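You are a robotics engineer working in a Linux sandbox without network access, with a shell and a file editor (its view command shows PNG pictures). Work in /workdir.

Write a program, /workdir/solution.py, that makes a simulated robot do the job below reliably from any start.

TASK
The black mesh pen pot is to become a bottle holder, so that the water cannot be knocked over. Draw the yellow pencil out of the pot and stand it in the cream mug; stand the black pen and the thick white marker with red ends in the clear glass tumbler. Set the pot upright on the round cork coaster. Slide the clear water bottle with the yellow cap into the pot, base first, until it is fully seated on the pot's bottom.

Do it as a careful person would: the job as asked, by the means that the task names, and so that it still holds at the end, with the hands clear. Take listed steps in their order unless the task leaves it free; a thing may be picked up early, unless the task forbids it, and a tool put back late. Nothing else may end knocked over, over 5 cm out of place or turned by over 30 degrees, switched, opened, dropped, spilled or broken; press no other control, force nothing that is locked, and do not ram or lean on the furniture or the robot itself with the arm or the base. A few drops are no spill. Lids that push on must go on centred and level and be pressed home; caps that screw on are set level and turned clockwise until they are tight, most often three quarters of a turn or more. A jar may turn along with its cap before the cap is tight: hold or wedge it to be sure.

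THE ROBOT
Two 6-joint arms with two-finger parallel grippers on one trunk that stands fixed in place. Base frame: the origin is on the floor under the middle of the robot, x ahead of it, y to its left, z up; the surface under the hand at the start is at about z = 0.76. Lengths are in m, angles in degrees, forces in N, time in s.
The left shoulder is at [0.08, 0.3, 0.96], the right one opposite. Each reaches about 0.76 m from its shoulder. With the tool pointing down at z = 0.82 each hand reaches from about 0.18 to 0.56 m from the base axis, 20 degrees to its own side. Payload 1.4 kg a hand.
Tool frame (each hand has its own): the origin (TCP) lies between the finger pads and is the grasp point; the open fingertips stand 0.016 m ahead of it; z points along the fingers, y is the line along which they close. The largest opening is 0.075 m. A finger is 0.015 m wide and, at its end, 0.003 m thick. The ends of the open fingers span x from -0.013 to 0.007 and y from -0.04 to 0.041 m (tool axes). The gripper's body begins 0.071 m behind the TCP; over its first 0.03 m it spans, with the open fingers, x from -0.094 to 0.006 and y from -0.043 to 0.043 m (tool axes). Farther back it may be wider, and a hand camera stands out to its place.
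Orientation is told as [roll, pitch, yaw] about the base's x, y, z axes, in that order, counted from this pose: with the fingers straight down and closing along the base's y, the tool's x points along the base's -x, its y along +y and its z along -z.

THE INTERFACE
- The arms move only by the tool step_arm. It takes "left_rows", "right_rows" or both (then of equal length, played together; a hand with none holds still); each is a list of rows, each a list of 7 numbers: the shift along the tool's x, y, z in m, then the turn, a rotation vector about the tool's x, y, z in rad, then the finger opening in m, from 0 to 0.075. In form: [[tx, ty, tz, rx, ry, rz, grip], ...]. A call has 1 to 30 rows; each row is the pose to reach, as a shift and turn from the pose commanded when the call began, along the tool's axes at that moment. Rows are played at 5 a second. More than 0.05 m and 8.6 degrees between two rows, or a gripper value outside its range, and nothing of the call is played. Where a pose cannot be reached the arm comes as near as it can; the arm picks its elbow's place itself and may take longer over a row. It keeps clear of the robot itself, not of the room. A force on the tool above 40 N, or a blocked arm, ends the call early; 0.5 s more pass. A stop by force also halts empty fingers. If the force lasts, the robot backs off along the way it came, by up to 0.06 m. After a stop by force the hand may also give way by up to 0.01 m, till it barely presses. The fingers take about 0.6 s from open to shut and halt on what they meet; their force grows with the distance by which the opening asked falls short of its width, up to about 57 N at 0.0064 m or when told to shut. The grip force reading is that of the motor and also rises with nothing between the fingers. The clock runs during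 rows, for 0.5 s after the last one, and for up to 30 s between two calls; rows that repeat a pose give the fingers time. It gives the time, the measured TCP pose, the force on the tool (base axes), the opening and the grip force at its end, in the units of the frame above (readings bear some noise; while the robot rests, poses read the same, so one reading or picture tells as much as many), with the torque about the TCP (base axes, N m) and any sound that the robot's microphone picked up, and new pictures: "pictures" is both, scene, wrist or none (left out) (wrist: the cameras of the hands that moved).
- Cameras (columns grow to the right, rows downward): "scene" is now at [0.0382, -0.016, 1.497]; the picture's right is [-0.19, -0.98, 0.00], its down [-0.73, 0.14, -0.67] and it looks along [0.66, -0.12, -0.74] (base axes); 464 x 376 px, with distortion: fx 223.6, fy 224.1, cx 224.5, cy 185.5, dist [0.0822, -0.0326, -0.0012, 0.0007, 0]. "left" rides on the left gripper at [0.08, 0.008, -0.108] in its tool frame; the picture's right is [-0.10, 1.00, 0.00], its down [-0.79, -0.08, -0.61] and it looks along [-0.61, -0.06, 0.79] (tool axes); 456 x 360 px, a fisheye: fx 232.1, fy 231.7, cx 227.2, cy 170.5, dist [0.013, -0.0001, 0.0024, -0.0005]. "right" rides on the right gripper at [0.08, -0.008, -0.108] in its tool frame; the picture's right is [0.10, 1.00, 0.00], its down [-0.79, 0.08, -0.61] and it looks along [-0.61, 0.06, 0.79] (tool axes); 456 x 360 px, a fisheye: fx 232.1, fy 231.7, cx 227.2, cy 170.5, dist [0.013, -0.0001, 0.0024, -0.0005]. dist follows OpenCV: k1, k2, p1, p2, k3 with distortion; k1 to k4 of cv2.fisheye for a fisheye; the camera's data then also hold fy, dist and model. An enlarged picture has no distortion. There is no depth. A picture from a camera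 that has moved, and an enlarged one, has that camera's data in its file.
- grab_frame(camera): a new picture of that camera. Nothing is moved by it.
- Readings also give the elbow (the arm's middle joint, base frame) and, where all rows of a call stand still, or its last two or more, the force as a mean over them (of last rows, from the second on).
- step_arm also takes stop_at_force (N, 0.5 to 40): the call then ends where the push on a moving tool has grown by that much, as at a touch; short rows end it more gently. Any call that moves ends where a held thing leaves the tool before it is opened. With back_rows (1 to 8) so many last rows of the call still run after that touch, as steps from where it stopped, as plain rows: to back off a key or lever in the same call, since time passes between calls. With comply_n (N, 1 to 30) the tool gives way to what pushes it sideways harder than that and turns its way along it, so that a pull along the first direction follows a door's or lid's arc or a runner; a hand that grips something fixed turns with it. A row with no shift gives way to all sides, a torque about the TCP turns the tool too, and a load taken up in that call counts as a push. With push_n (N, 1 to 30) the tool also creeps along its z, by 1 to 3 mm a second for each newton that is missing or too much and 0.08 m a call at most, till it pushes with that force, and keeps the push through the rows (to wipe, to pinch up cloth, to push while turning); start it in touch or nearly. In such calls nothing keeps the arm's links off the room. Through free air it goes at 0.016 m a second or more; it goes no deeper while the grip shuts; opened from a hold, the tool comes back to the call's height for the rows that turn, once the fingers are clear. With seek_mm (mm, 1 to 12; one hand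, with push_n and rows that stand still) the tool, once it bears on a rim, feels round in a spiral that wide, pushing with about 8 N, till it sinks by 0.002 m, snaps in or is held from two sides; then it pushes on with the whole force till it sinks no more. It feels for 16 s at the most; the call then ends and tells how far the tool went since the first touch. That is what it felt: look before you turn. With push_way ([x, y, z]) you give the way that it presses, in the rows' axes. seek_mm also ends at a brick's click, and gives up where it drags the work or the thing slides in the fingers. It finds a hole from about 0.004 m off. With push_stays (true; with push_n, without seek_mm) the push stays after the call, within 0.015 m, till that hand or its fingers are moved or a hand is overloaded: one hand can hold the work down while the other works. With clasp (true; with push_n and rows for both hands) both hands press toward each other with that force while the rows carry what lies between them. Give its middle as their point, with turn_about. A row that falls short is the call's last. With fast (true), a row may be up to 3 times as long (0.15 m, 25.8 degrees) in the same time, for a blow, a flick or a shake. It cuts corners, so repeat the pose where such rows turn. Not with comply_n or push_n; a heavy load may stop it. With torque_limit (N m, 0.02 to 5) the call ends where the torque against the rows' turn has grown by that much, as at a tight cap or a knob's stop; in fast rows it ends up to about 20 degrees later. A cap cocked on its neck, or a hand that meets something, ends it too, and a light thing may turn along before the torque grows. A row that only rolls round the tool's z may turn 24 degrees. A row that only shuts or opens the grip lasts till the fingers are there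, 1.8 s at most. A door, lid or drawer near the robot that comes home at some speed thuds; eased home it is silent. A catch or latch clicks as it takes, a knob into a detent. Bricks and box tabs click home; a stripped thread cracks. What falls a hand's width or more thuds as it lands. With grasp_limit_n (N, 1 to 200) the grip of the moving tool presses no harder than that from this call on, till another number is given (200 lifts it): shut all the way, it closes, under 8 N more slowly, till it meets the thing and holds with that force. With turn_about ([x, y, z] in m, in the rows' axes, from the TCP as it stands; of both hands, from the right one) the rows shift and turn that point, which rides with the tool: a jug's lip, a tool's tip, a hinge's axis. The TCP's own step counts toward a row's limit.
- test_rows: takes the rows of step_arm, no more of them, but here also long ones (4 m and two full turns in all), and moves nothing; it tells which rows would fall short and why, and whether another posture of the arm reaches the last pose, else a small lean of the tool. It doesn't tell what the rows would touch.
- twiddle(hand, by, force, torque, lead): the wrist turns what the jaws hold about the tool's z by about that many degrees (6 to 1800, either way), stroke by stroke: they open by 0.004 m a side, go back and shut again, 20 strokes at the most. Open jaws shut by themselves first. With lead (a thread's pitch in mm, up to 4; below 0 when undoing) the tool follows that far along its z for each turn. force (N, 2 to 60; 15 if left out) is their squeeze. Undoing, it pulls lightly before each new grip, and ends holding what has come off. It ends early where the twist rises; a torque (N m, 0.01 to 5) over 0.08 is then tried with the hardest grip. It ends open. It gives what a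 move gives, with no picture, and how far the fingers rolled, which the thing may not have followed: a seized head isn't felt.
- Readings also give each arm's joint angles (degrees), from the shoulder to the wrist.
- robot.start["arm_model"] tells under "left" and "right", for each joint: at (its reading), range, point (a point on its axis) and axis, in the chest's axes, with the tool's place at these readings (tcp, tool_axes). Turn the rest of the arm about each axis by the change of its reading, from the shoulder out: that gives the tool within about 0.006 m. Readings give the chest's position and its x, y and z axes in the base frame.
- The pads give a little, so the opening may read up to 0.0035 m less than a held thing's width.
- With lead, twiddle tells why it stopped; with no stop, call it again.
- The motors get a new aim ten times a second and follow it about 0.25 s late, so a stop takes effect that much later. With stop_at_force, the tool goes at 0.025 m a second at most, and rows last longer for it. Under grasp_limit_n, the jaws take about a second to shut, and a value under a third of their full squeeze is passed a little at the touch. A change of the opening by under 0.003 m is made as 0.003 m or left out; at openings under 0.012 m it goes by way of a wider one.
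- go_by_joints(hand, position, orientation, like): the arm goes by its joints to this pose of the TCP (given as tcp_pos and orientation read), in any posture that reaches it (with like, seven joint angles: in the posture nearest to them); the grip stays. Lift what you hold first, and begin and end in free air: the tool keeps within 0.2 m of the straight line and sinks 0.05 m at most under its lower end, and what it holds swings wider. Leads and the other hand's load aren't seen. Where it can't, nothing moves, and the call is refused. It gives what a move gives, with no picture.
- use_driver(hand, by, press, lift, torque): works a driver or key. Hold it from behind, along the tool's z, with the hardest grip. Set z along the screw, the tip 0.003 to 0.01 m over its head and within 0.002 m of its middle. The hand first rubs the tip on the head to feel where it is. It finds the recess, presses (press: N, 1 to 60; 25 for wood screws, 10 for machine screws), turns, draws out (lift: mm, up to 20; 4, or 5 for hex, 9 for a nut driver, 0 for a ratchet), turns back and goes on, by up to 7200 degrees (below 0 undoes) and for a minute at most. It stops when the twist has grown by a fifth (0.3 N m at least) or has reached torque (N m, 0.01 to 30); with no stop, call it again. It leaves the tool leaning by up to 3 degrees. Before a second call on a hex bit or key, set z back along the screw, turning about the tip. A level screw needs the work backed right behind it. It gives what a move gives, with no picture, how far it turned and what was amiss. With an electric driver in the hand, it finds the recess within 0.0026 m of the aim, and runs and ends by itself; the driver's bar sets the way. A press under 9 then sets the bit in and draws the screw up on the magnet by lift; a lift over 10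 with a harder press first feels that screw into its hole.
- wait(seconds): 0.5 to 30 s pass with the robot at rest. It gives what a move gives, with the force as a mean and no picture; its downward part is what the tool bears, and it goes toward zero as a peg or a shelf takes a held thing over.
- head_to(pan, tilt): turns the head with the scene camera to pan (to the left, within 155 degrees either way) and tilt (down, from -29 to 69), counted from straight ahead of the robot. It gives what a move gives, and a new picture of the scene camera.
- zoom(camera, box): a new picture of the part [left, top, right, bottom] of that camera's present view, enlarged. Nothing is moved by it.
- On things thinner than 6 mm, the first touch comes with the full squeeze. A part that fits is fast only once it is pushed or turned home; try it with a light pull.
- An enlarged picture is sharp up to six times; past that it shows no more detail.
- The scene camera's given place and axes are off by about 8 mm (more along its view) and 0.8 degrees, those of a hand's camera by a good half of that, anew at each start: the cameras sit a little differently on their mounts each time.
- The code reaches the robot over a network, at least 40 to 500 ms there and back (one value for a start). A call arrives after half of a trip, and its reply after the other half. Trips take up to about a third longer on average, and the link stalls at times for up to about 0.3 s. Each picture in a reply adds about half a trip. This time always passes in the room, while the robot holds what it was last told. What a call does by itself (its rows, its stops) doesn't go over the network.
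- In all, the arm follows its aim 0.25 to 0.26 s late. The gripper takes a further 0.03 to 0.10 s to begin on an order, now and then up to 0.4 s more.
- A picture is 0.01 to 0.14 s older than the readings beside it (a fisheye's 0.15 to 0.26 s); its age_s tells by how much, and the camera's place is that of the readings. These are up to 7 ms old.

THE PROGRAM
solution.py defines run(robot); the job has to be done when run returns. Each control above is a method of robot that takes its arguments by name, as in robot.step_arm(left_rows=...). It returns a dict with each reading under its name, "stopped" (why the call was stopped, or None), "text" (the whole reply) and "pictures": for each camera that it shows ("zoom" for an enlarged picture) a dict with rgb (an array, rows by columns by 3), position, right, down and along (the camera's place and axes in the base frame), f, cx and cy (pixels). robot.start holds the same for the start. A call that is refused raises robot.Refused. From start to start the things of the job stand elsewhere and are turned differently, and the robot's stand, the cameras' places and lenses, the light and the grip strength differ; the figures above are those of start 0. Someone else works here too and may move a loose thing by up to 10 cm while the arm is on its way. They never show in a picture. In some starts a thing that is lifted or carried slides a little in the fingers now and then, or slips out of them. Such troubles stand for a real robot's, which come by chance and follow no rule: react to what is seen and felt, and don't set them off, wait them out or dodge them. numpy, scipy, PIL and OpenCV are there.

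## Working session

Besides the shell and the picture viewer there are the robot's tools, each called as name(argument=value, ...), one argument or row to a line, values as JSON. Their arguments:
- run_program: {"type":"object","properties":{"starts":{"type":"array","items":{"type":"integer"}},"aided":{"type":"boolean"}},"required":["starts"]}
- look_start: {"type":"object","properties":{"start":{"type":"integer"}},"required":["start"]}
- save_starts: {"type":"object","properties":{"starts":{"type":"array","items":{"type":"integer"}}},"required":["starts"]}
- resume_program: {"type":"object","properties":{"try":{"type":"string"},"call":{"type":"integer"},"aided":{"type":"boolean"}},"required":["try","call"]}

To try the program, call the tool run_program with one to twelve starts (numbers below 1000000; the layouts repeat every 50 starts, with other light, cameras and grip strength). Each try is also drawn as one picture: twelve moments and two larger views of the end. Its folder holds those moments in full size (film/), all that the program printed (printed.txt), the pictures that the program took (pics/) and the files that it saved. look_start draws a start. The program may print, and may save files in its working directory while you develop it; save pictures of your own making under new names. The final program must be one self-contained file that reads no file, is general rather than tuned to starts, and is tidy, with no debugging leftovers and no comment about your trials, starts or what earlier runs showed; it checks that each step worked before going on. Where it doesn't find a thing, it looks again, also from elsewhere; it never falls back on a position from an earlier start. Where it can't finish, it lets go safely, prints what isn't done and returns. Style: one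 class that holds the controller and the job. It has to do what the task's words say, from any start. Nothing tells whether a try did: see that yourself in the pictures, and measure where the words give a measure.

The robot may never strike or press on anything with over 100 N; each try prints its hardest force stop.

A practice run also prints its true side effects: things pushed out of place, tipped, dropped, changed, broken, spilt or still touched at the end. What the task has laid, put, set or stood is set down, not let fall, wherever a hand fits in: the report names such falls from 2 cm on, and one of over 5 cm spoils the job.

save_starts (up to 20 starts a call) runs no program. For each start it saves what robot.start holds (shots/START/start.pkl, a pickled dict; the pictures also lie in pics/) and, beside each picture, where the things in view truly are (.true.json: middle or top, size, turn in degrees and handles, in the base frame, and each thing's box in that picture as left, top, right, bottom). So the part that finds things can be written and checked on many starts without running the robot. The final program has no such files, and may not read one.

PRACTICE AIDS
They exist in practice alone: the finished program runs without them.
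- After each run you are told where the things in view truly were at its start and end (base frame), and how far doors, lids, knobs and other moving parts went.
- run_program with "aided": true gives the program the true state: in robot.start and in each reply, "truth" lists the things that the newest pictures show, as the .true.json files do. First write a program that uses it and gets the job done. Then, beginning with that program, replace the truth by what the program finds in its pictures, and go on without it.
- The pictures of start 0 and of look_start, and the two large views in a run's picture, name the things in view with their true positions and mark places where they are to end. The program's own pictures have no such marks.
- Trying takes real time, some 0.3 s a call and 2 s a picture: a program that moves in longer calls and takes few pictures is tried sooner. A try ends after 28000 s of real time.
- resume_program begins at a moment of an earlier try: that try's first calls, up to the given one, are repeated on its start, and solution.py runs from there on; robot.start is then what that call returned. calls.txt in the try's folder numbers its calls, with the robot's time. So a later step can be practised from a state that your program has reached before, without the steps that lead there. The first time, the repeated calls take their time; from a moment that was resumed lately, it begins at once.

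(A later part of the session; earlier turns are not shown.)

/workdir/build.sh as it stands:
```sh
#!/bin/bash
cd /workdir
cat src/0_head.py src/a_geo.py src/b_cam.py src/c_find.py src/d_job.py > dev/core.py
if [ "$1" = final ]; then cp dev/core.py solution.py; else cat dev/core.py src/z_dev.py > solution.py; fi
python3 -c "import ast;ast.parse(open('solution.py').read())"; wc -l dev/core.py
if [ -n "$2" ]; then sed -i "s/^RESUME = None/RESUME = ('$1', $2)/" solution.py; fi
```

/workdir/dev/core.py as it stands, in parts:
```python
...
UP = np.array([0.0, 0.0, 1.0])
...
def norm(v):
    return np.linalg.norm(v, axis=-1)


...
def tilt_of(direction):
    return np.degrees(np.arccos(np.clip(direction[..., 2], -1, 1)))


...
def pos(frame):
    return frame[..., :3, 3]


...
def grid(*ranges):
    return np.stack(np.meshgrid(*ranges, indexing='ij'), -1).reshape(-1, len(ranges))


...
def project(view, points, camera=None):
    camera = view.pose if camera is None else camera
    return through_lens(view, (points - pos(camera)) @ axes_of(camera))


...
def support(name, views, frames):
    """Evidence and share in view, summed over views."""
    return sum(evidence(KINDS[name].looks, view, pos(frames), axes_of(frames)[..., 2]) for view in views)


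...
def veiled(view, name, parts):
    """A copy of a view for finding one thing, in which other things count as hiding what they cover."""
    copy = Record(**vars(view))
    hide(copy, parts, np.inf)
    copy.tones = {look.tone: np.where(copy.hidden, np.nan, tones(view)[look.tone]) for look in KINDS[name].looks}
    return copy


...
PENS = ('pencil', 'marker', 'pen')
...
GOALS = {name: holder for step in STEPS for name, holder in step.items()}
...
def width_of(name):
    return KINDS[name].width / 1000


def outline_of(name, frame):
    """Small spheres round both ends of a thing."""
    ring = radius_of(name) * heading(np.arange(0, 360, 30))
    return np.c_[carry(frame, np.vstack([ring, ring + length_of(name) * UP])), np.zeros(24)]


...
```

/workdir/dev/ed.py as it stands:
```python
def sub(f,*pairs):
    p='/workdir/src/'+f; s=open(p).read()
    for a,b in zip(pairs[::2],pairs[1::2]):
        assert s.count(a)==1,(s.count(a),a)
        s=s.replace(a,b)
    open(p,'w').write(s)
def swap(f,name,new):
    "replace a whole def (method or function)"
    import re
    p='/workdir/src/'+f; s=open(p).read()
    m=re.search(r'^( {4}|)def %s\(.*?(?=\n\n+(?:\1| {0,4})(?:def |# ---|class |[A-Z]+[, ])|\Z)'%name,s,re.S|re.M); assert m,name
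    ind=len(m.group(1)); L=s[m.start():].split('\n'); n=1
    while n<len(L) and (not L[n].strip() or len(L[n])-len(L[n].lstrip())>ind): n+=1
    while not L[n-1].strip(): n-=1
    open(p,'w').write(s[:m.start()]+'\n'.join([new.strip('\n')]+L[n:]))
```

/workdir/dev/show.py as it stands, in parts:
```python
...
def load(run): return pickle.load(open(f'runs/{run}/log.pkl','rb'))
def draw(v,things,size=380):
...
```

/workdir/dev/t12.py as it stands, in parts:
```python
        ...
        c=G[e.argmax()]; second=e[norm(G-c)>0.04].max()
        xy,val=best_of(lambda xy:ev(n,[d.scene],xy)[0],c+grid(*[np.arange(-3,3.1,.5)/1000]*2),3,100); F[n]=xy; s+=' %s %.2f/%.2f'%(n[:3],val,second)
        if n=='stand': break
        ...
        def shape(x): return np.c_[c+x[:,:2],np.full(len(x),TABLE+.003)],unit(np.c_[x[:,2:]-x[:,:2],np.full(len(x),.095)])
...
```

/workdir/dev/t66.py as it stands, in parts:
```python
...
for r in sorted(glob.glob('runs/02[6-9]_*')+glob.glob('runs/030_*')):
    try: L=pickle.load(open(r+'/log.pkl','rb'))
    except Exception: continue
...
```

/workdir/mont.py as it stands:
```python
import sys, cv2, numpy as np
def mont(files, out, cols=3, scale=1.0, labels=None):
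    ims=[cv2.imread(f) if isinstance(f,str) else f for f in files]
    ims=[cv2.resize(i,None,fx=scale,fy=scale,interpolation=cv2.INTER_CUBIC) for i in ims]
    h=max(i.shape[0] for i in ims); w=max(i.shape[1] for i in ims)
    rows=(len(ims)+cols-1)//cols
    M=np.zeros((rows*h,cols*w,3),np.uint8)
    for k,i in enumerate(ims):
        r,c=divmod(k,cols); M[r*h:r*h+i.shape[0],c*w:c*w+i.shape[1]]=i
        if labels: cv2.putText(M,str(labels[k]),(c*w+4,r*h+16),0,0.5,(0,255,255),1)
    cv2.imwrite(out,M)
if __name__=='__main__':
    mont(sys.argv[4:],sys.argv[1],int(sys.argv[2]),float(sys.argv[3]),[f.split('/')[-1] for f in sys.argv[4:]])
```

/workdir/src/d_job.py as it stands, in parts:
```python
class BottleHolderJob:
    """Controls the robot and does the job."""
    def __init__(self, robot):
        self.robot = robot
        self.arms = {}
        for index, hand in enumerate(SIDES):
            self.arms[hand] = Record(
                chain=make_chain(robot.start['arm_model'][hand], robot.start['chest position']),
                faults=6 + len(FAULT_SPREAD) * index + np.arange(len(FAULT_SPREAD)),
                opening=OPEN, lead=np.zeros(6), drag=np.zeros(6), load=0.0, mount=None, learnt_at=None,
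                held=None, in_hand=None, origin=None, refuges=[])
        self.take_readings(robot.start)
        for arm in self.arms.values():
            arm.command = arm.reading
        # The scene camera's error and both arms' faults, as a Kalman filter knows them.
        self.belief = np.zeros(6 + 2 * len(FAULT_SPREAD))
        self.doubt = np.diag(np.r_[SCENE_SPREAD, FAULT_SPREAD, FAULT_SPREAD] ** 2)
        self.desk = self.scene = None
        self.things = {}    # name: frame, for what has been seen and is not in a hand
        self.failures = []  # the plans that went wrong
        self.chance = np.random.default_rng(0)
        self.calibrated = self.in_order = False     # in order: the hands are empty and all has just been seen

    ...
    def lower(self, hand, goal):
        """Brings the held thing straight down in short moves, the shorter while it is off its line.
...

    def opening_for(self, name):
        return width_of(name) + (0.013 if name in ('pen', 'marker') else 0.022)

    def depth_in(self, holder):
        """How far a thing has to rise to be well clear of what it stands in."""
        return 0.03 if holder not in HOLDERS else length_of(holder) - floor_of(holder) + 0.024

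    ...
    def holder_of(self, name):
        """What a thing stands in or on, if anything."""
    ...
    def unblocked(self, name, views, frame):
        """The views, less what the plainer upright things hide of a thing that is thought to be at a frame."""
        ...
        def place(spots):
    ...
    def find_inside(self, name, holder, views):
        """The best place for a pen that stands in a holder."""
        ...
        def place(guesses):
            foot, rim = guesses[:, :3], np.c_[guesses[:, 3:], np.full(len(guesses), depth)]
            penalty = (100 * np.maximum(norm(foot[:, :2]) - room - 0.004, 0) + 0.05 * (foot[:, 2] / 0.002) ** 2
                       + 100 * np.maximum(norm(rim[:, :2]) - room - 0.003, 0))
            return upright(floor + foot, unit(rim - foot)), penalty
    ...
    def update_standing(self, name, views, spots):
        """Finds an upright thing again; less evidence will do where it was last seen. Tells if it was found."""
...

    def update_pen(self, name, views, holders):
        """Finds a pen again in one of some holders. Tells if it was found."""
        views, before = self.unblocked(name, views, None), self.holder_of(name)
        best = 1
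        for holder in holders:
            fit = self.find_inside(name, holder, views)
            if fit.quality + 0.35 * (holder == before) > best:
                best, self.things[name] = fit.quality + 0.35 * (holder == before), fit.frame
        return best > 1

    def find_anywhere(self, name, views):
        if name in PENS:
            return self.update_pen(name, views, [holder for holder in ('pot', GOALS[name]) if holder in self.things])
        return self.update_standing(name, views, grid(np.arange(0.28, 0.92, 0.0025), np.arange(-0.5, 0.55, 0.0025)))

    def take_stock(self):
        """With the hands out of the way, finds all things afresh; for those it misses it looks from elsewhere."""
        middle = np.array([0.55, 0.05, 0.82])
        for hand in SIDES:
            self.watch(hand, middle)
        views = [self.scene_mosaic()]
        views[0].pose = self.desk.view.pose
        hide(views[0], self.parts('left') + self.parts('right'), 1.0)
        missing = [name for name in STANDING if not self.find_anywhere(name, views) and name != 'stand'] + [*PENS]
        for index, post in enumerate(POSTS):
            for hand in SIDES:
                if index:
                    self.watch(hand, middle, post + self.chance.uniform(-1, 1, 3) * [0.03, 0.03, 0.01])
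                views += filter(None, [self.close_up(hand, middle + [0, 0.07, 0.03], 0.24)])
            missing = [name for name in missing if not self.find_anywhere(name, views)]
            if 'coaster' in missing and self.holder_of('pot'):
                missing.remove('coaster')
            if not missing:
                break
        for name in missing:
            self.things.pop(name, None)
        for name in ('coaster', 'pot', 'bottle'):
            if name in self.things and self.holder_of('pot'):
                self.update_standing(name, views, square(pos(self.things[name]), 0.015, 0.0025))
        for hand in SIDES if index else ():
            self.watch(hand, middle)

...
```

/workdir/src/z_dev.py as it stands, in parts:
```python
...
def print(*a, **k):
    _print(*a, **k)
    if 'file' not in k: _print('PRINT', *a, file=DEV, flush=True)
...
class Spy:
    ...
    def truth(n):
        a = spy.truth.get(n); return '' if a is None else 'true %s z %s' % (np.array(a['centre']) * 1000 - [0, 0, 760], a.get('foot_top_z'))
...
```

```bash
cd /workdir && S=600 C=3 python3 dev/show.py 033_start70 163 && cp view/a.png view/b.png; python3 - <<'E'
import sys,pickle; sys.path[:0]=['dev','.']
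from show import *
L=load('033_start61')
e=[e for e in L['log'] if e.call==345 and e.tag=='inside' and e.name=='pen'][-1]
ims=[]
for i in e.views:
    v=L['views'][i]; im=draw(v,e.things,v.rgb.shape[0]*2)
    c=(project(v,np.array([0.58,-0.04,0.83]))*2).astype(int); h=520
    im=im[max(c[1]-h,0):c[1]+h,max(c[0]-h,0):c[0]+h]; ims.append(cv2.resize(im,(620,int(620*im.shape[0]/im.shape[1]))))
mont(ims,'view/a.png',3,1,[345]*3)
L=load('033_start70')
for e in L['log']:
    if e.tag=='inside' and e.name=='pen' and e.extra[1]=='pot' and e.call<200:
        F=e.extra[0][0]; print(e.call,(F@[0,0,0.071,1])[:3]*1000,tilt_of(F[:3,2]),e.truth['pen']['centre'],e.truth['pen']['tilt'],e.truth['pen']['yaw'],'pot',pos(e.things['pot'])*1000,e.truth['pot']['centre'])
E
```

```text
37 [499.08  48.23 834.27] 7.586355017109473 [0.499, 0.044, 0.835] 91 -142.0 pot [479.24  23.51 760.  ] [0.477, 0.026, 0.809]
45 [498.12  44.13 834.01] 8.582307717563054 [0.499, 0.044, 0.835] 91 -142.0 pot [480.98  25.54 760.  ] [0.477, 0.026, 0.809]
96 [499.21  48.32 834.16] 7.961826739963789 [0.499, 0.044, 0.835] 91 -142.0 pot [480.58  23.81 760.  ] [0.477, 0.026, 0.809]
104 [491.51  51.63 830.4 ] 18.81959263023338 [0.499, 0.044, 0.835] 91 -142.0 pot [478.62  24.68 760.  ] [0.477, 0.026, 0.809]
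155 [501.76  42.68 834.57] 7.870352842989254 [0.499, 0.044, 0.835] 91 -142.0 pot [480.61  23.47 760.  ] [0.477, 0.026, 0.809]
163 [497.26  42.72 834.05] 7.602545170074474 [0.499, 0.044, 0.835] 91 -142.0 pot [478.2   26.05 760.  ] [0.477, 0.026, 0.809]
182 [490.59  21.38 822.55] 33.58549241173874 [0.485, 0.023, 0.822] 124 164.0 pot [484.38  25.82 760.  ] [0.482, 0.028, 0.809]
190 [489.5   21.29 822.37] 32.969801042400505 [0.485, 0.023, 0.822] 124 164.0 pot [483.26  27.73 760.  ] [0.482, 0.028, 0.809]
```

View /workdir/view/a.png

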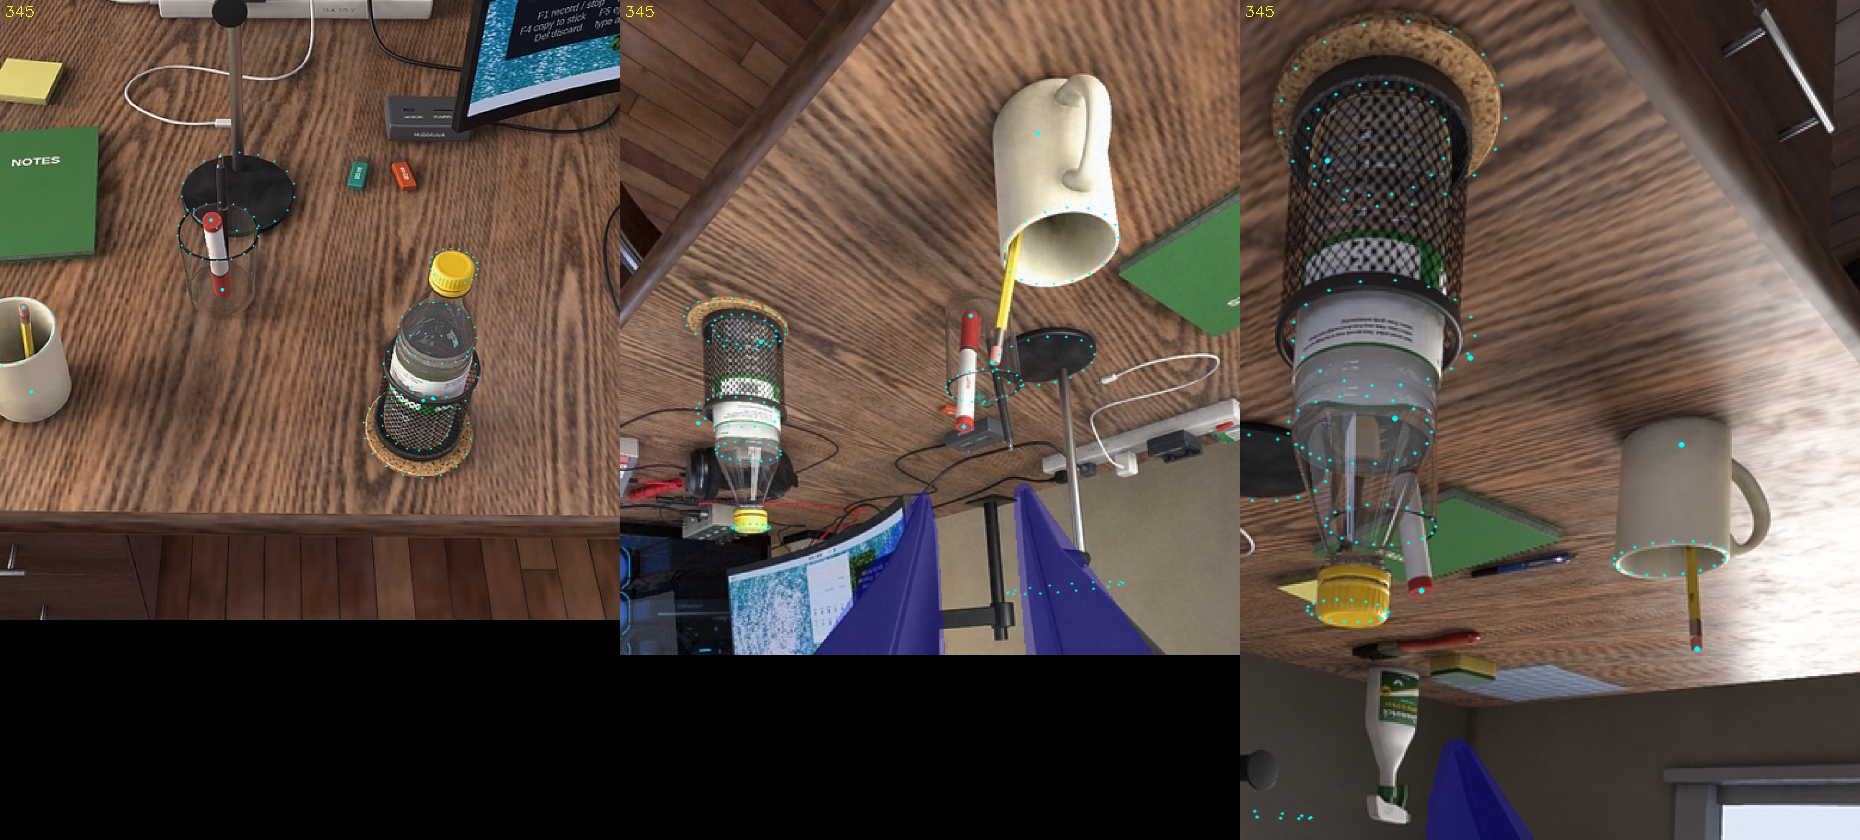

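View /workdir/view/b.png

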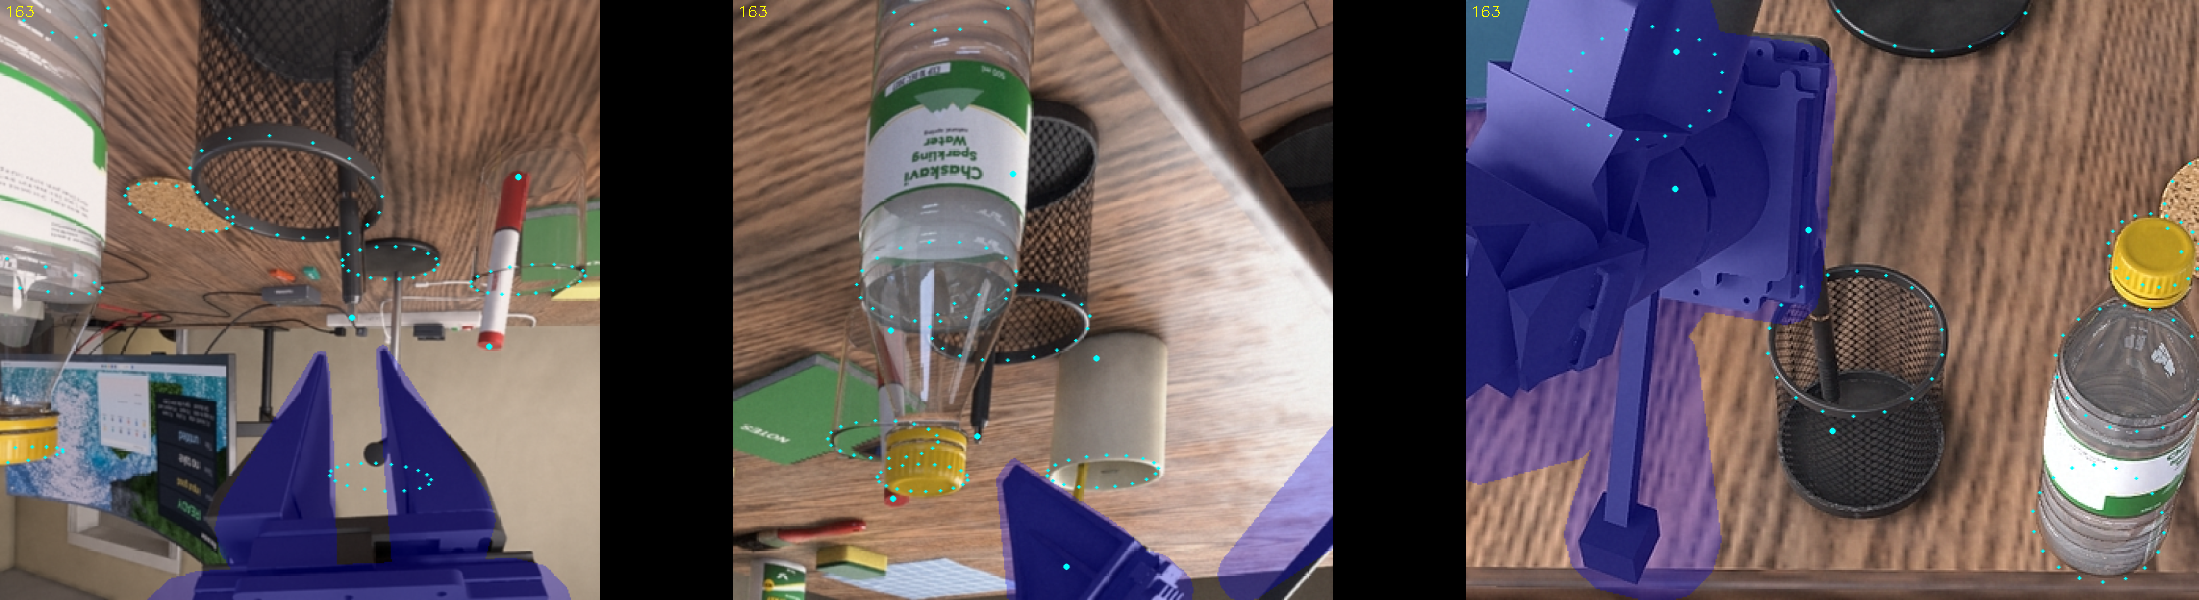

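```bash
cd /workdir && python3 - <<'E'
import sys,pickle; sys.path[:0]=['dev','.']
from show import *
L=load('033_start70')
for m in L['moves']:
    if 157<=m[6]<=171: 
        c=L['calls'][m[6]-1]; r=c[2]
        print(m[6],m[0],pos(m[7])*1000,'cmd-read',(pos(m[1])-pos(m[2]))*1000,'F',r[m[0]+'_wrist_force'],r[m[0]+'_finger_gap'],len(c[1][m[0]+'_rows']),r['t'])
for e in L['log']:
    if e.call in (163,182) and e.name=='pot': print(e.call,e.truth['pot'],e.truth['pen'])
e=[e for e in L['log'] if e.call==163][-1]
print(pos(e.extra[0][0])*1000, e.extra[0][0][:3,2])
E
sed -n 160,172p runs/033_start70/calls.txt | cut -c1-200; ls runs/033_start70/film; cat runs/033_start70/printed.txt
```

```text
157 left [ 319.91  320.42 1087.51] cmd-read [1.82 0.93 0.93] F [-1.3, -1.4, -2.7] 0.0238 3 285.9
158 left [475.43  58.58 937.62] cmd-read [-0.33 -1.05  1.03] F [-2.0, 2.5, -0.3] 0.0238 16 290.3
164 left [480.    52.81 919.66] cmd-read [ 2.2   0.68 -4.39] F [-2.2, 0.9, 2.1] 0.0238 10 297.4
165 left [494.58  47.96 883.46] cmd-read [ 4.07 -0.47 -1.03] F [-4.2, 1.6, 1.0] 0.0238 11 300.5
166 left [499.34  45.71 886.35] cmd-read [ 0.26  1.71 -3.81] F [-1.2, -0.5, 1.7] 0.0238 3 301.9
167 left [497.79  47.5  884.83] cmd-read [-1.33  2.01 -0.93] F [0.7, 0.0, -0.2] 0.0238 3 303.4
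168 left [497.32  48.5  883.9 ] cmd-read [-0.83  1.01 -0.03] F [1.5, -0.2, -0.2] 0.0 3 305.6
169 left [497.32  48.6  883.9 ] cmd-read [-0.83  0.91 -0.03] F [0.8, -0.6, 0.2] 0.0241 3 307.3
170 left [469.46  58.07 936.36] cmd-read [-0.22 -0.61  5.7 ] F [1.7, 0.1, -1.2] 0.0241 12 310.6
171 left [ 318.91  319.75 1086.7 ] cmd-read [1.54 1.51 1.83] F [-0.9, -3.1, -1.3] 0.0241 16 314.9
163 {'name': 'pen pot', 'centre': [0.477, 0.026, 0.809], 'size': [0.08, 0.08, 0.098], 'yaw': -78.0, 'tilt': 0, 'foot_top_z': [0.76, 0.858]} {'name': 'pen', 'centre': [0.499, 0.044, 0.835], 'size': [0.142, 0.012, 0.01], 'yaw': -142.0, 'tilt': 91, 'foot_top_z': [0.763, 0.906]}
[488.81  38.61 763.67] [0.12 0.06 0.99]
160 291.6 s zoom
161 292.1 s grab_frame
162 292.6 s zoom
163 293.1 s zoom
164 297.4 s step_arm
165 300.5 s step_arm
166 301.9 s step_arm
167 303.4 s step_arm
168 305.6 s step_arm
169 307.3 s step_arm
170 310.6 s step_arm
171 314.9 s step_arm
172 316.7 s step_arm
00_0s.png
01_27s.png
02_58s.png
03_93s.png
04_117s.png
05_150s.png
06_207s.png
07_262s.png
08_337s.png
09_421s.png
10_524s.png
11_631s.png
Setback: the fingers missed the pen.
The job is done.
```

```bash
cd /workdir && python3 - <<'E'
import sys,pickle; sys.path[:0]=['dev','.']
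from show import *
L=load('033_start70')
seen=set()
for e in L['log']:
    if e.call in (163,178,182,190) and e.call not in seen: seen.add(e.call); print(e.call,e.truth['pot'],e.truth['pen'])
e=[e for e in L['log'] if e.call==182 and e.name=='pen' and e.extra[1]=='pot'][-1]
print(pos(e.extra[0][0])*1000, e.extra[0][0][:3,2])
for c in L['calls'][163:170]: print(c[2]['text'][:60].replace('\n',' '), [l for l in c[2]['text'].split('\n') if 'sound' in l.lower()], c[2]['left_grip_force'])
E
grep -c 'fingers missed' runs/0[23]*/printed.txt | grep -v ':0'
```

```text
163 {'name': 'pen pot', 'centre': [0.477, 0.026, 0.809], 'size': [0.08, 0.08, 0.098], 'yaw': -78.0, 'tilt': 0, 'foot_top_z': [0.76, 0.858]} {'name': 'pen', 'centre': [0.499, 0.044, 0.835], 'size': [0.142, 0.012, 0.01], 'yaw': -142.0, 'tilt': 91, 'foot_top_z': [0.763, 0.906]}
178 {'name': 'pen pot', 'centre': [0.482, 0.028, 0.809], 'size': [0.08, 0.08, 0.098], 'yaw': -80.0, 'tilt': 0, 'foot_top_z': [0.76, 0.858]} {'name': 'pen', 'centre': [0.485, 0.023, 0.822], 'size': [0.142, 0.012, 0.01], 'yaw': 164.0, 'tilt': 124, 'foot_top_z': [0.761, 0.884]}
182 {'name': 'pen pot', 'centre': [0.482, 0.028, 0.809], 'size': [0.08, 0.08, 0.098], 'yaw': -80.0, 'tilt': 0, 'foot_top_z': [0.76, 0.858]} {'name': 'pen', 'centre': [0.485, 0.023, 0.822], 'size': [0.142, 0.012, 0.01], 'yaw': 164.0, 'tilt': 124, 'foot_top_z': [0.761, 0.884]}
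190 {'name': 'pen pot', 'centre': [0.482, 0.028, 0.809], 'size': [0.08, 0.08, 0.098], 'yaw': -80.0, 'tilt': 0, 'foot_top_z': [0.76, 0.858]} {'name': 'pen', 'centre': [0.485, 0.023, 0.822], 'size': [0.142, 0.012, 0.01], 'yaw': 164.0, 'tilt': 124, 'foot_top_z': [0.761, 0.884]}
[452.78  31.99 763.4 ] [ 0.53 -0.15  0.83]
t: 297.4 left_tcp_pos: [0.4784, 0.0559, 0.9111] left_orienta [] 0.0
t: 300.5 left_tcp_pos: [0.4929, 0.0512, 0.875] left_orientat [] 0.1
t: 301.9 left_tcp_pos: [0.4978, 0.0489, 0.8778] left_orienta [] 0.0
t: 303.4 left_tcp_pos: [0.4962, 0.0507, 0.8763] left_orienta [] 0.0
t: 305.6 left_tcp_pos: [0.4957, 0.0517, 0.8754] left_orienta [] 41.9
t: 307.3 left_tcp_pos: [0.4957, 0.0518, 0.8754] left_orienta [] 0.0
t: 310.6 left_tcp_pos: [0.4678, 0.0611, 0.9278] left_orienta [] 0.1
runs/023_start27/printed.txt:2
runs/033_start61/printed.txt:1
runs/033_start70/printed.txt:1
```

```bash
cd /workdir && python3 - <<'E'
import sys; sys.path.insert(0,'dev')
from ed import *
swap('d_job.py','opening_for','''    def opening_for(self, name):
        """The opening with which a thing is approached and left: narrow for two pens that share a holder."""
        holders = {self.holder_of(other) for other in ('pen', 'marker')}
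        close = name in ('pen', 'marker') and (len(holders) == 1 or name not in self.things)
        return width_of(name) + (0.013 if close else 0.022)
''')
swap('d_job.py','update_pen','''    def update_pen(self, name, views, holders):
        """Finds a pen again in one of some holders; less evidence will do in the one where it was. Tells if found."""
        views, before = self.unblocked(name, views, None), self.holder_of(name)
        for some, enough in (([before] if before in holders else [], 0.65), (set(holders) - {before}, 1)):
            fits = [self.find_inside(name, holder, views) for holder in some]
            best = max(fits, key=lambda fit: fit.quality, default=None)
            if best and best.quality > enough:
                self.things[name] = best.frame
                return True
        return False
''')
swap('d_job.py','find_anywhere','''    def find_anywhere(self, name, views):
        if name in PENS:
            holders = [GOALS[name]] + ['pot'] * (not self.holder_of('bottle'))
            return self.update_pen(name, views, [holder for holder in holders if holder in self.things])
        return self.update_standing(name, views, grid(np.arange(0.28, 0.92, 0.0025), np.arange(-0.5, 0.55, 0.0025)))
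''')
E
grep -n "def take_stock" -A28 src/d_job.py | head -5; python3 - <<'E'
import re,glob,collections
# quality of pens in goal holder at stock vs ghosts
R=collections.defaultdict(list)
for d in sorted(glob.glob('/workdir/runs/029*')+glob.glob('/workdir/runs/030*')+glob.glob('/workdir/runs/033*')):
    L=open(d+'/dev.txt').read().split('\n'); placed=set(); cur=None; first=set(); k=0
    for l in L:
        m=re.search(r'PICK (\w+)',l)
        if m: cur=m.group(1)
        if 'SET DOWN' in l: placed.add(cur); k+=1
        m=re.search(r'inside (\w+) (\w+) .* q (\S+) (\d+)',l)
        if m:
            n,h,q=m.group(1),m.group(2),float(m.group(3))
            real=(h!='pot')==(n in placed)
            tag='first' if real and n in placed and n not in first else 'later' if n in placed and real else 'bottle' if 'bottle' in placed else ''
            if real and n in placed: first.add(n)
            if d.endswith('033_start61') and 'bottle' in placed and k>=5 and R[n,h,real,tag] and R[n,h,real,tag][-1][1]==d[-11:]: continue
            R[n,h,real,tag].append((q,d[-11:]))
for k in sorted(R):
    v=sorted(R[k]); print(k,len(v),v[:4] if k[2] else v[-4:])
E
```

```text
529:    def take_stock(self):
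530-        """With the hands out of the way, finds all things afresh; for those it misses it looks from elsewhere."""
531-        middle = np.array([0.55, 0.05, 0.82])
532-        for hand in SIDES:
533-            self.watch(hand, middle)
('marker', 'pot', False, '') 92 [(0.6, '033_start70'), (0.62, '030_start58'), (0.63, '033_start70'), (0.83, '030_start55')]
('marker', 'pot', False, 'bottle') 34 [(0.62, '030_start57'), (0.64, '030_start71'), (0.68, '033_start62'), (0.72, '033_start64')]
('marker', 'pot', True, '') 217 [(0.27, '029_start33'), (0.29, '029_start33'), (0.29, '029_start33'), (0.29, '029_start33')]
('marker', 'tumbler', False, '') 79 [(0.52, '029_start32'), (0.55, '033_start63'), (0.56, '033_start63'), (0.58, '030_start71')]
('marker', 'tumbler', True, 'first') 34 [(1.71, '030_start33'), (1.84, '030_start57'), (1.92, '033_start59'), (1.97, '029_start35')]
('marker', 'tumbler', True, 'later') 143 [(1.04, '030_start33'), (1.12, '030_start53'), (1.19, '033_start67'), (1.22, '033_start64')]
('pen', 'pot', False, '') 79 [(1.01, '029_start38'), (1.12, '030_start56'), (1.17, '033_start65'), (1.18, '029_start37')]
('pen', 'pot', False, 'bottle') 34 [(1.2, '033_start69'), (1.21, '029_start39'), (1.42, '030_start55'), (1.52, '033_start61')]
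('pen', 'pot', True, '') 248 [(0.1, '029_start33'), (0.14, '029_start33'), (0.14, '029_start33'), (0.14, '029_start33')]
('pen', 'tumbler', False, '') 98 [(0.77, '030_start57'), (0.77, '033_start66'), (0.87, '030_start77'), (1.02, '033_start63')]
('pen', 'tumbler', True, 'first') 34 [(0.98, '030_start58'), (1.47, '033_start59'), (1.67, '033_start60'), (1.73, '030_start52')]
('pen', 'tumbler', True, 'later') 102 [(0.9, '030_start58'), (1.34, '030_start58'), (1.41, '033_start59'), (1.49, '033_start59')]
('pencil', 'mug', False, '') 85 [(0.73, '030_start50'), (0.89, '033_start61'), (1.13, '030_start71'), (1.25, '029_start21')]
('pencil', 'mug', True, 'first') 34 [(0.73, '033_start65'), (0.8, '033_start62'), (1.11, '030_start71'), (1.24, '030_start77')]
('pencil', 'mug', True, 'later') 136 [(0.71, '033_start65'), (0.73, '033_start65'), (0.76, '033_start65'), (0.76, '033_start65')]
('pencil', 'pot', False, '') 137 [(0.71, '029_start35'), (0.79, '030_start33'), (0.79, '033_start60'), (0.91, '029_start38')]
('pencil', 'pot', False, 'bottle') 34 [(0.58, '033_start69'), (0.6, '033_start61'), (0.6, '033_start64'), (0.72, '033_start60')]
('pencil', 'pot', True, '') 119 [(0.18, '029_start33'), (0.22, '029_start33'), (0.23, '029_start33'), (0.23, '029_start33')]
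```

```bash
cd /workdir && python3 - <<'E'
import sys; sys.path.insert(0,'dev')
from ed import *
swap('d_job.py','update_pen','''    def update_pen(self, name, views, holders):
        """Finds a pen again in one of some holders; less evidence will do in the one where it was."""
        views, before = self.unblocked(name, views, None), self.holder_of(name)
        best = 1
        for holder in holders:
            fit = self.find_inside(name, holder, views)
            if fit.quality + 0.35 * (holder == before) > best:
                best, self.things[name] = fit.quality + 0.35 * (holder == before), fit.frame
        return best > 1
''')
swap('d_job.py','find_anywhere','''    def find_anywhere(self, name, views):
        """Looks for a thing wherever it can be. Tells if it was found, or is a pen known to be in its place."""
        if name not in PENS:
            table = grid(np.arange(0.28, 0.92, 0.0025), np.arange(-0.5, 0.55, 0.0025))
            return self.update_standing(name, views, table)
        if self.holder_of(name) == GOALS[name]:
            return self.update_pen(name, views, [GOALS[name]]) or name in self.stowed
        holders = [GOALS[name]] if self.holder_of('bottle') else [GOALS[name], 'pot']
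        return self.update_pen(name, views, [holder for holder in holders if holder in self.things])
''')
sub('d_job.py','''        for name in missing:
            self.things.pop(name, None)
''','''        for name in missing:
            self.things.pop(name, None)
        self.stowed = [name for name in PENS if self.holder_of(name) == GOALS[name]]
''','''        self.failures = []  # the plans that went wrong
''','''        self.stowed = []    # the pens that have been seen in their places
        self.failures = []  # the plans that went wrong
''')
E
./build.sh; cat > dev/t69.py <<'E'
import sys,pickle,glob; sys.path.insert(0,'dev')
from core import *
import core
np.set_printoptions(precision=1,suppress=True,linewidth=200)
R=[]
for r in sorted(glob.glob(sys.argv[1])):
    L=pickle.load(open(r+'/log.pkl','rb')); seen=set()
    for e in L['log']:
        if e.tag=='inside' and e.name=='pencil' and e.extra[1]=='mug' and 'pencil' in e.truth:
            t=e.truth['pencil']; real=norm(np.subtract(t['centre'],e.truth['mug']['centre'])[:2])<0.07
            if real in seen: continue
            seen.add(real)
            job=BottleHolderJob.__new__(BottleHolderJob); job.things=dict(e.things)
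            V=[L['views'][i] for i in e.views]
            W=[veiled(v,'pencil',[outline_of('mug',e.things['mug'])]) for v in V]
            f=job.find_inside('pencil','mug',W)
            print(r[5:],'real' if real else 'ghost','old %.2f new %.2f'%(e.extra[0][1],f.quality),'tilt',t['tilt']-90, ((f.frame@[0,0,0.086,1])[:3]-t['centre'])*1000 if real else '',flush=True)
E
(python3 dev/t69.py 'runs/033*' > /tmp/a.txt &  python3 dev/t69.py 'runs/030*' > /tmp/b.txt; wait); sort -k2,2 -k4,4 /tmp/a.txt /tmp/b.txt
```

```text
1544 dev/core.py
033_start64 ghost old 0.18 new 0.36 tilt 6 
030_start58 ghost old 0.19 new 0.43 tilt 6 
030_start53 ghost old 0.21 new 0.54 tilt 6 
033_start66 ghost old 0.22 new 0.47 tilt 6 
033_start59 ghost old 0.23 new 0.54 tilt 6 
033_start65 ghost old 0.23 new 0.52 tilt 6 
030_start51 ghost old 0.24 new 0.50 tilt 6 
030_start56 ghost old 0.25 new 0.42 tilt 6 
033_start62 ghost old 0.28 new 0.56 tilt 6 
033_start70 ghost old 0.30 new 0.58 tilt 6 
030_start54 ghost old 0.35 new 0.64 tilt 6 
033_start63 ghost old 0.36 new 0.76 tilt 6 
030_start55 ghost old 0.37 new 0.57 tilt 6 
030_start33 ghost old 0.39 new 0.63 tilt 6 
033_start69 ghost old 0.39 new 0.64 tilt 6 
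030_start52 ghost old 0.41 new 0.56 tilt 6 
033_start67 ghost old 0.42 new 0.58 tilt 6 
033_start68 ghost old 0.42 new 0.51 tilt 6 
030_start57 ghost old 0.50 new 0.60 tilt 6 
030_start77 ghost old 0.61 new 0.81 tilt 6 
033_start60 ghost old 0.64 new 0.61 tilt 6 
030_start50 ghost old 0.73 new 0.42 tilt 6 
033_start61 ghost old 0.89 new 0.65 tilt 6 
030_start71 ghost old 1.13 new 0.42 tilt 6 
033_start65 real old 0.73 new 0.70 tilt 13 [-0.3  2.1  2. ]
033_start62 real old 0.80 new 0.63 tilt 33 [ 1.9 12.9 14.6]
030_start71 real old 1.11 new 1.17 tilt 18 [-4.6  9.   1.5]
030_start77 real old 1.24 new 0.82 tilt -19 [10.5 32.4  2.3]
030_start56 real old 1.29 new 0.81 tilt 35 [-2.7 -2.7  1.3]
030_start57 real old 1.30 new 0.63 tilt -9 [-12.3  26.4  16.9]
033_start66 real old 1.45 new 1.21 tilt 13 [6.8 1.5 2.1]
030_start33 real old 1.50 new 1.31 tilt 2 [-8.7  1.   2.6]
030_start51 real old 1.60 new 1.62 tilt -13 [-6.8 -1.2  2.3]
030_start52 real old 1.70 new 2.04 tilt 12 [-2.3  2.4  1.5]
033_start59 real old 1.77 new 2.01 tilt -12 [-8.4 -4.5  1.9]
033_start61 real old 1.78 new 1.91 tilt 8 [-3.9 -0.1  2.2]
033_start68 real old 1.79 new 1.88 tilt 1 [ 5.8 -3.9  4. ]
033_start70 real old 1.79 new 1.90 tilt -6 [3.3 0.4 2.8]
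033_start67 real old 1.81 new 1.60 tilt 5 [-6.  -3.1  3.1]
033_start69 real old 1.81 new 1.47 tilt -8 [-14.1  -2.1   1.1]
030_start54 real old 1.83 new 1.10 tilt -36 [ 0.5 -3.8  1.4]
030_start58 real old 1.83 new 1.82 tilt -6 [-0.3 -4.3  2.2]
033_start60 real old 1.86 new 2.08 tilt -3 [-0.8 -3.1  2.7]
030_start50 real old 1.89 new 1.26 tilt 32 [0.2 0.  1.8]
030_start55 real old 2.05 new 2.41 tilt -3 [-4.6  8.7  2.8]
030_start53 real old 2.18 new 2.31 tilt 6 [-0.4  7.6  1.9]
033_start63 real old 2.45 new 2.51 tilt -1 [ 6.8 -1.1  3. ]
033_start64 real old 2.75 new 2.78 tilt 12 [ 7.2 -3.1  2.4]
```

```bash
cd /workdir && python3 - <<'E'
import sys,pickle; sys.path[:0]=['dev','.']
from show import *
ims=[];lab=[]
for run,want in (('033_start65',True),('033_start62',True),('030_start71',True),('030_start71',False)):
    L=load(run)
    for e in L['log']:
        if e.tag=='inside' and e.name=='pencil' and e.extra[1]=='mug':
            t=e.truth['pencil']; real=norm(np.subtract(t['centre'],e.truth['mug']['centre'])[:2])<0.07
            if real==want: break
    for i in e.views:
        v=L['views'][i]; T={'mug':e.things['mug'],'pencil':e.extra[0][0]}
        P=pos(T['mug'])+0.09*UP; c=project(v,P); h=v.focal[0]*0.1/norm(P-pos(v.pose)); k=200/h
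        w=Record(**vars(v)); M=np.array([[k,0,200-k*c[0]],[0,k,200-k*c[1]]])
        w.rgb=cv2.warpAffine(v.rgb,M,(400,400)); w.hidden=None; w.focal=v.focal*k; w.centre=v.centre*k+M[:,2]
        ims.append(draw(w,T,400)); vv=veiled(v,'pencil',[]); f,s=support('pencil',[vv],T['pencil'][None])[:,0]; lab.append('%s %.2f/%.2f'%(run[-2:],f,s))
mont(ims,'view/a.png',3,1,lab)
E
```

```text
(no output)
```

View /workdir/view/a.png

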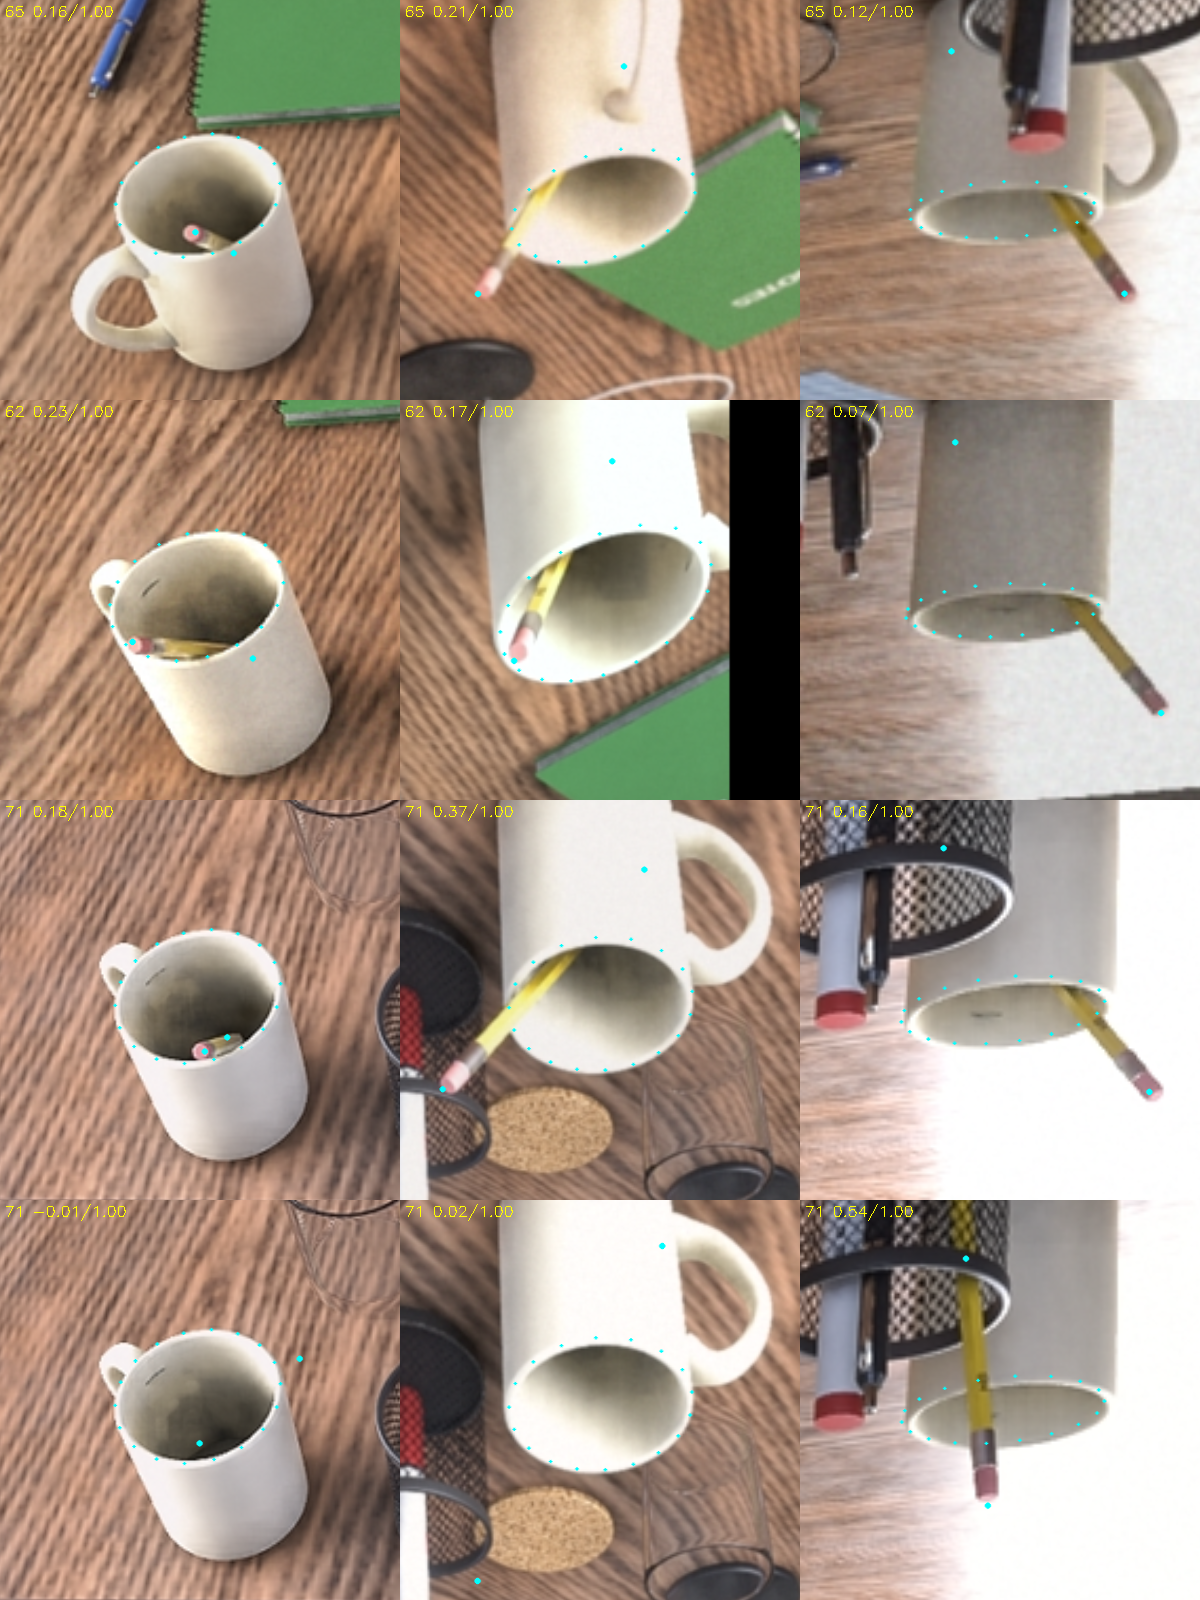

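```bash
cd /workdir && python3 - <<'E'
import sys; sys.path.insert(0,'dev')
from ed import *
sub('d_job.py','''            if fit.quality + 0.35 * (holder == before) > best:
                best, self.things[name] = fit.quality + 0.35 * (holder == before), fit.frame
''','''            merit = fit.quality + 0.45 * (holder == before)
            if merit > best:
                best, self.things[name] = merit, fit.frame
''','''            self.things = {}
            raise''','''            self.things = {name: self.things[name] for name in self.stowed}
            raise''')
E
./build.sh; grep -n "stowed" src/d_job.py
```

```text
1545 dev/core.py
23:        self.stowed = []    # the pens that have been seen in their places
530:            return self.update_pen(name, views, [GOALS[name]]) or name in self.stowed
555:        self.stowed = [name for name in PENS if self.holder_of(name) == GOALS[name]]
760:            self.things = {name: self.things[name] for name in self.stowed}
```

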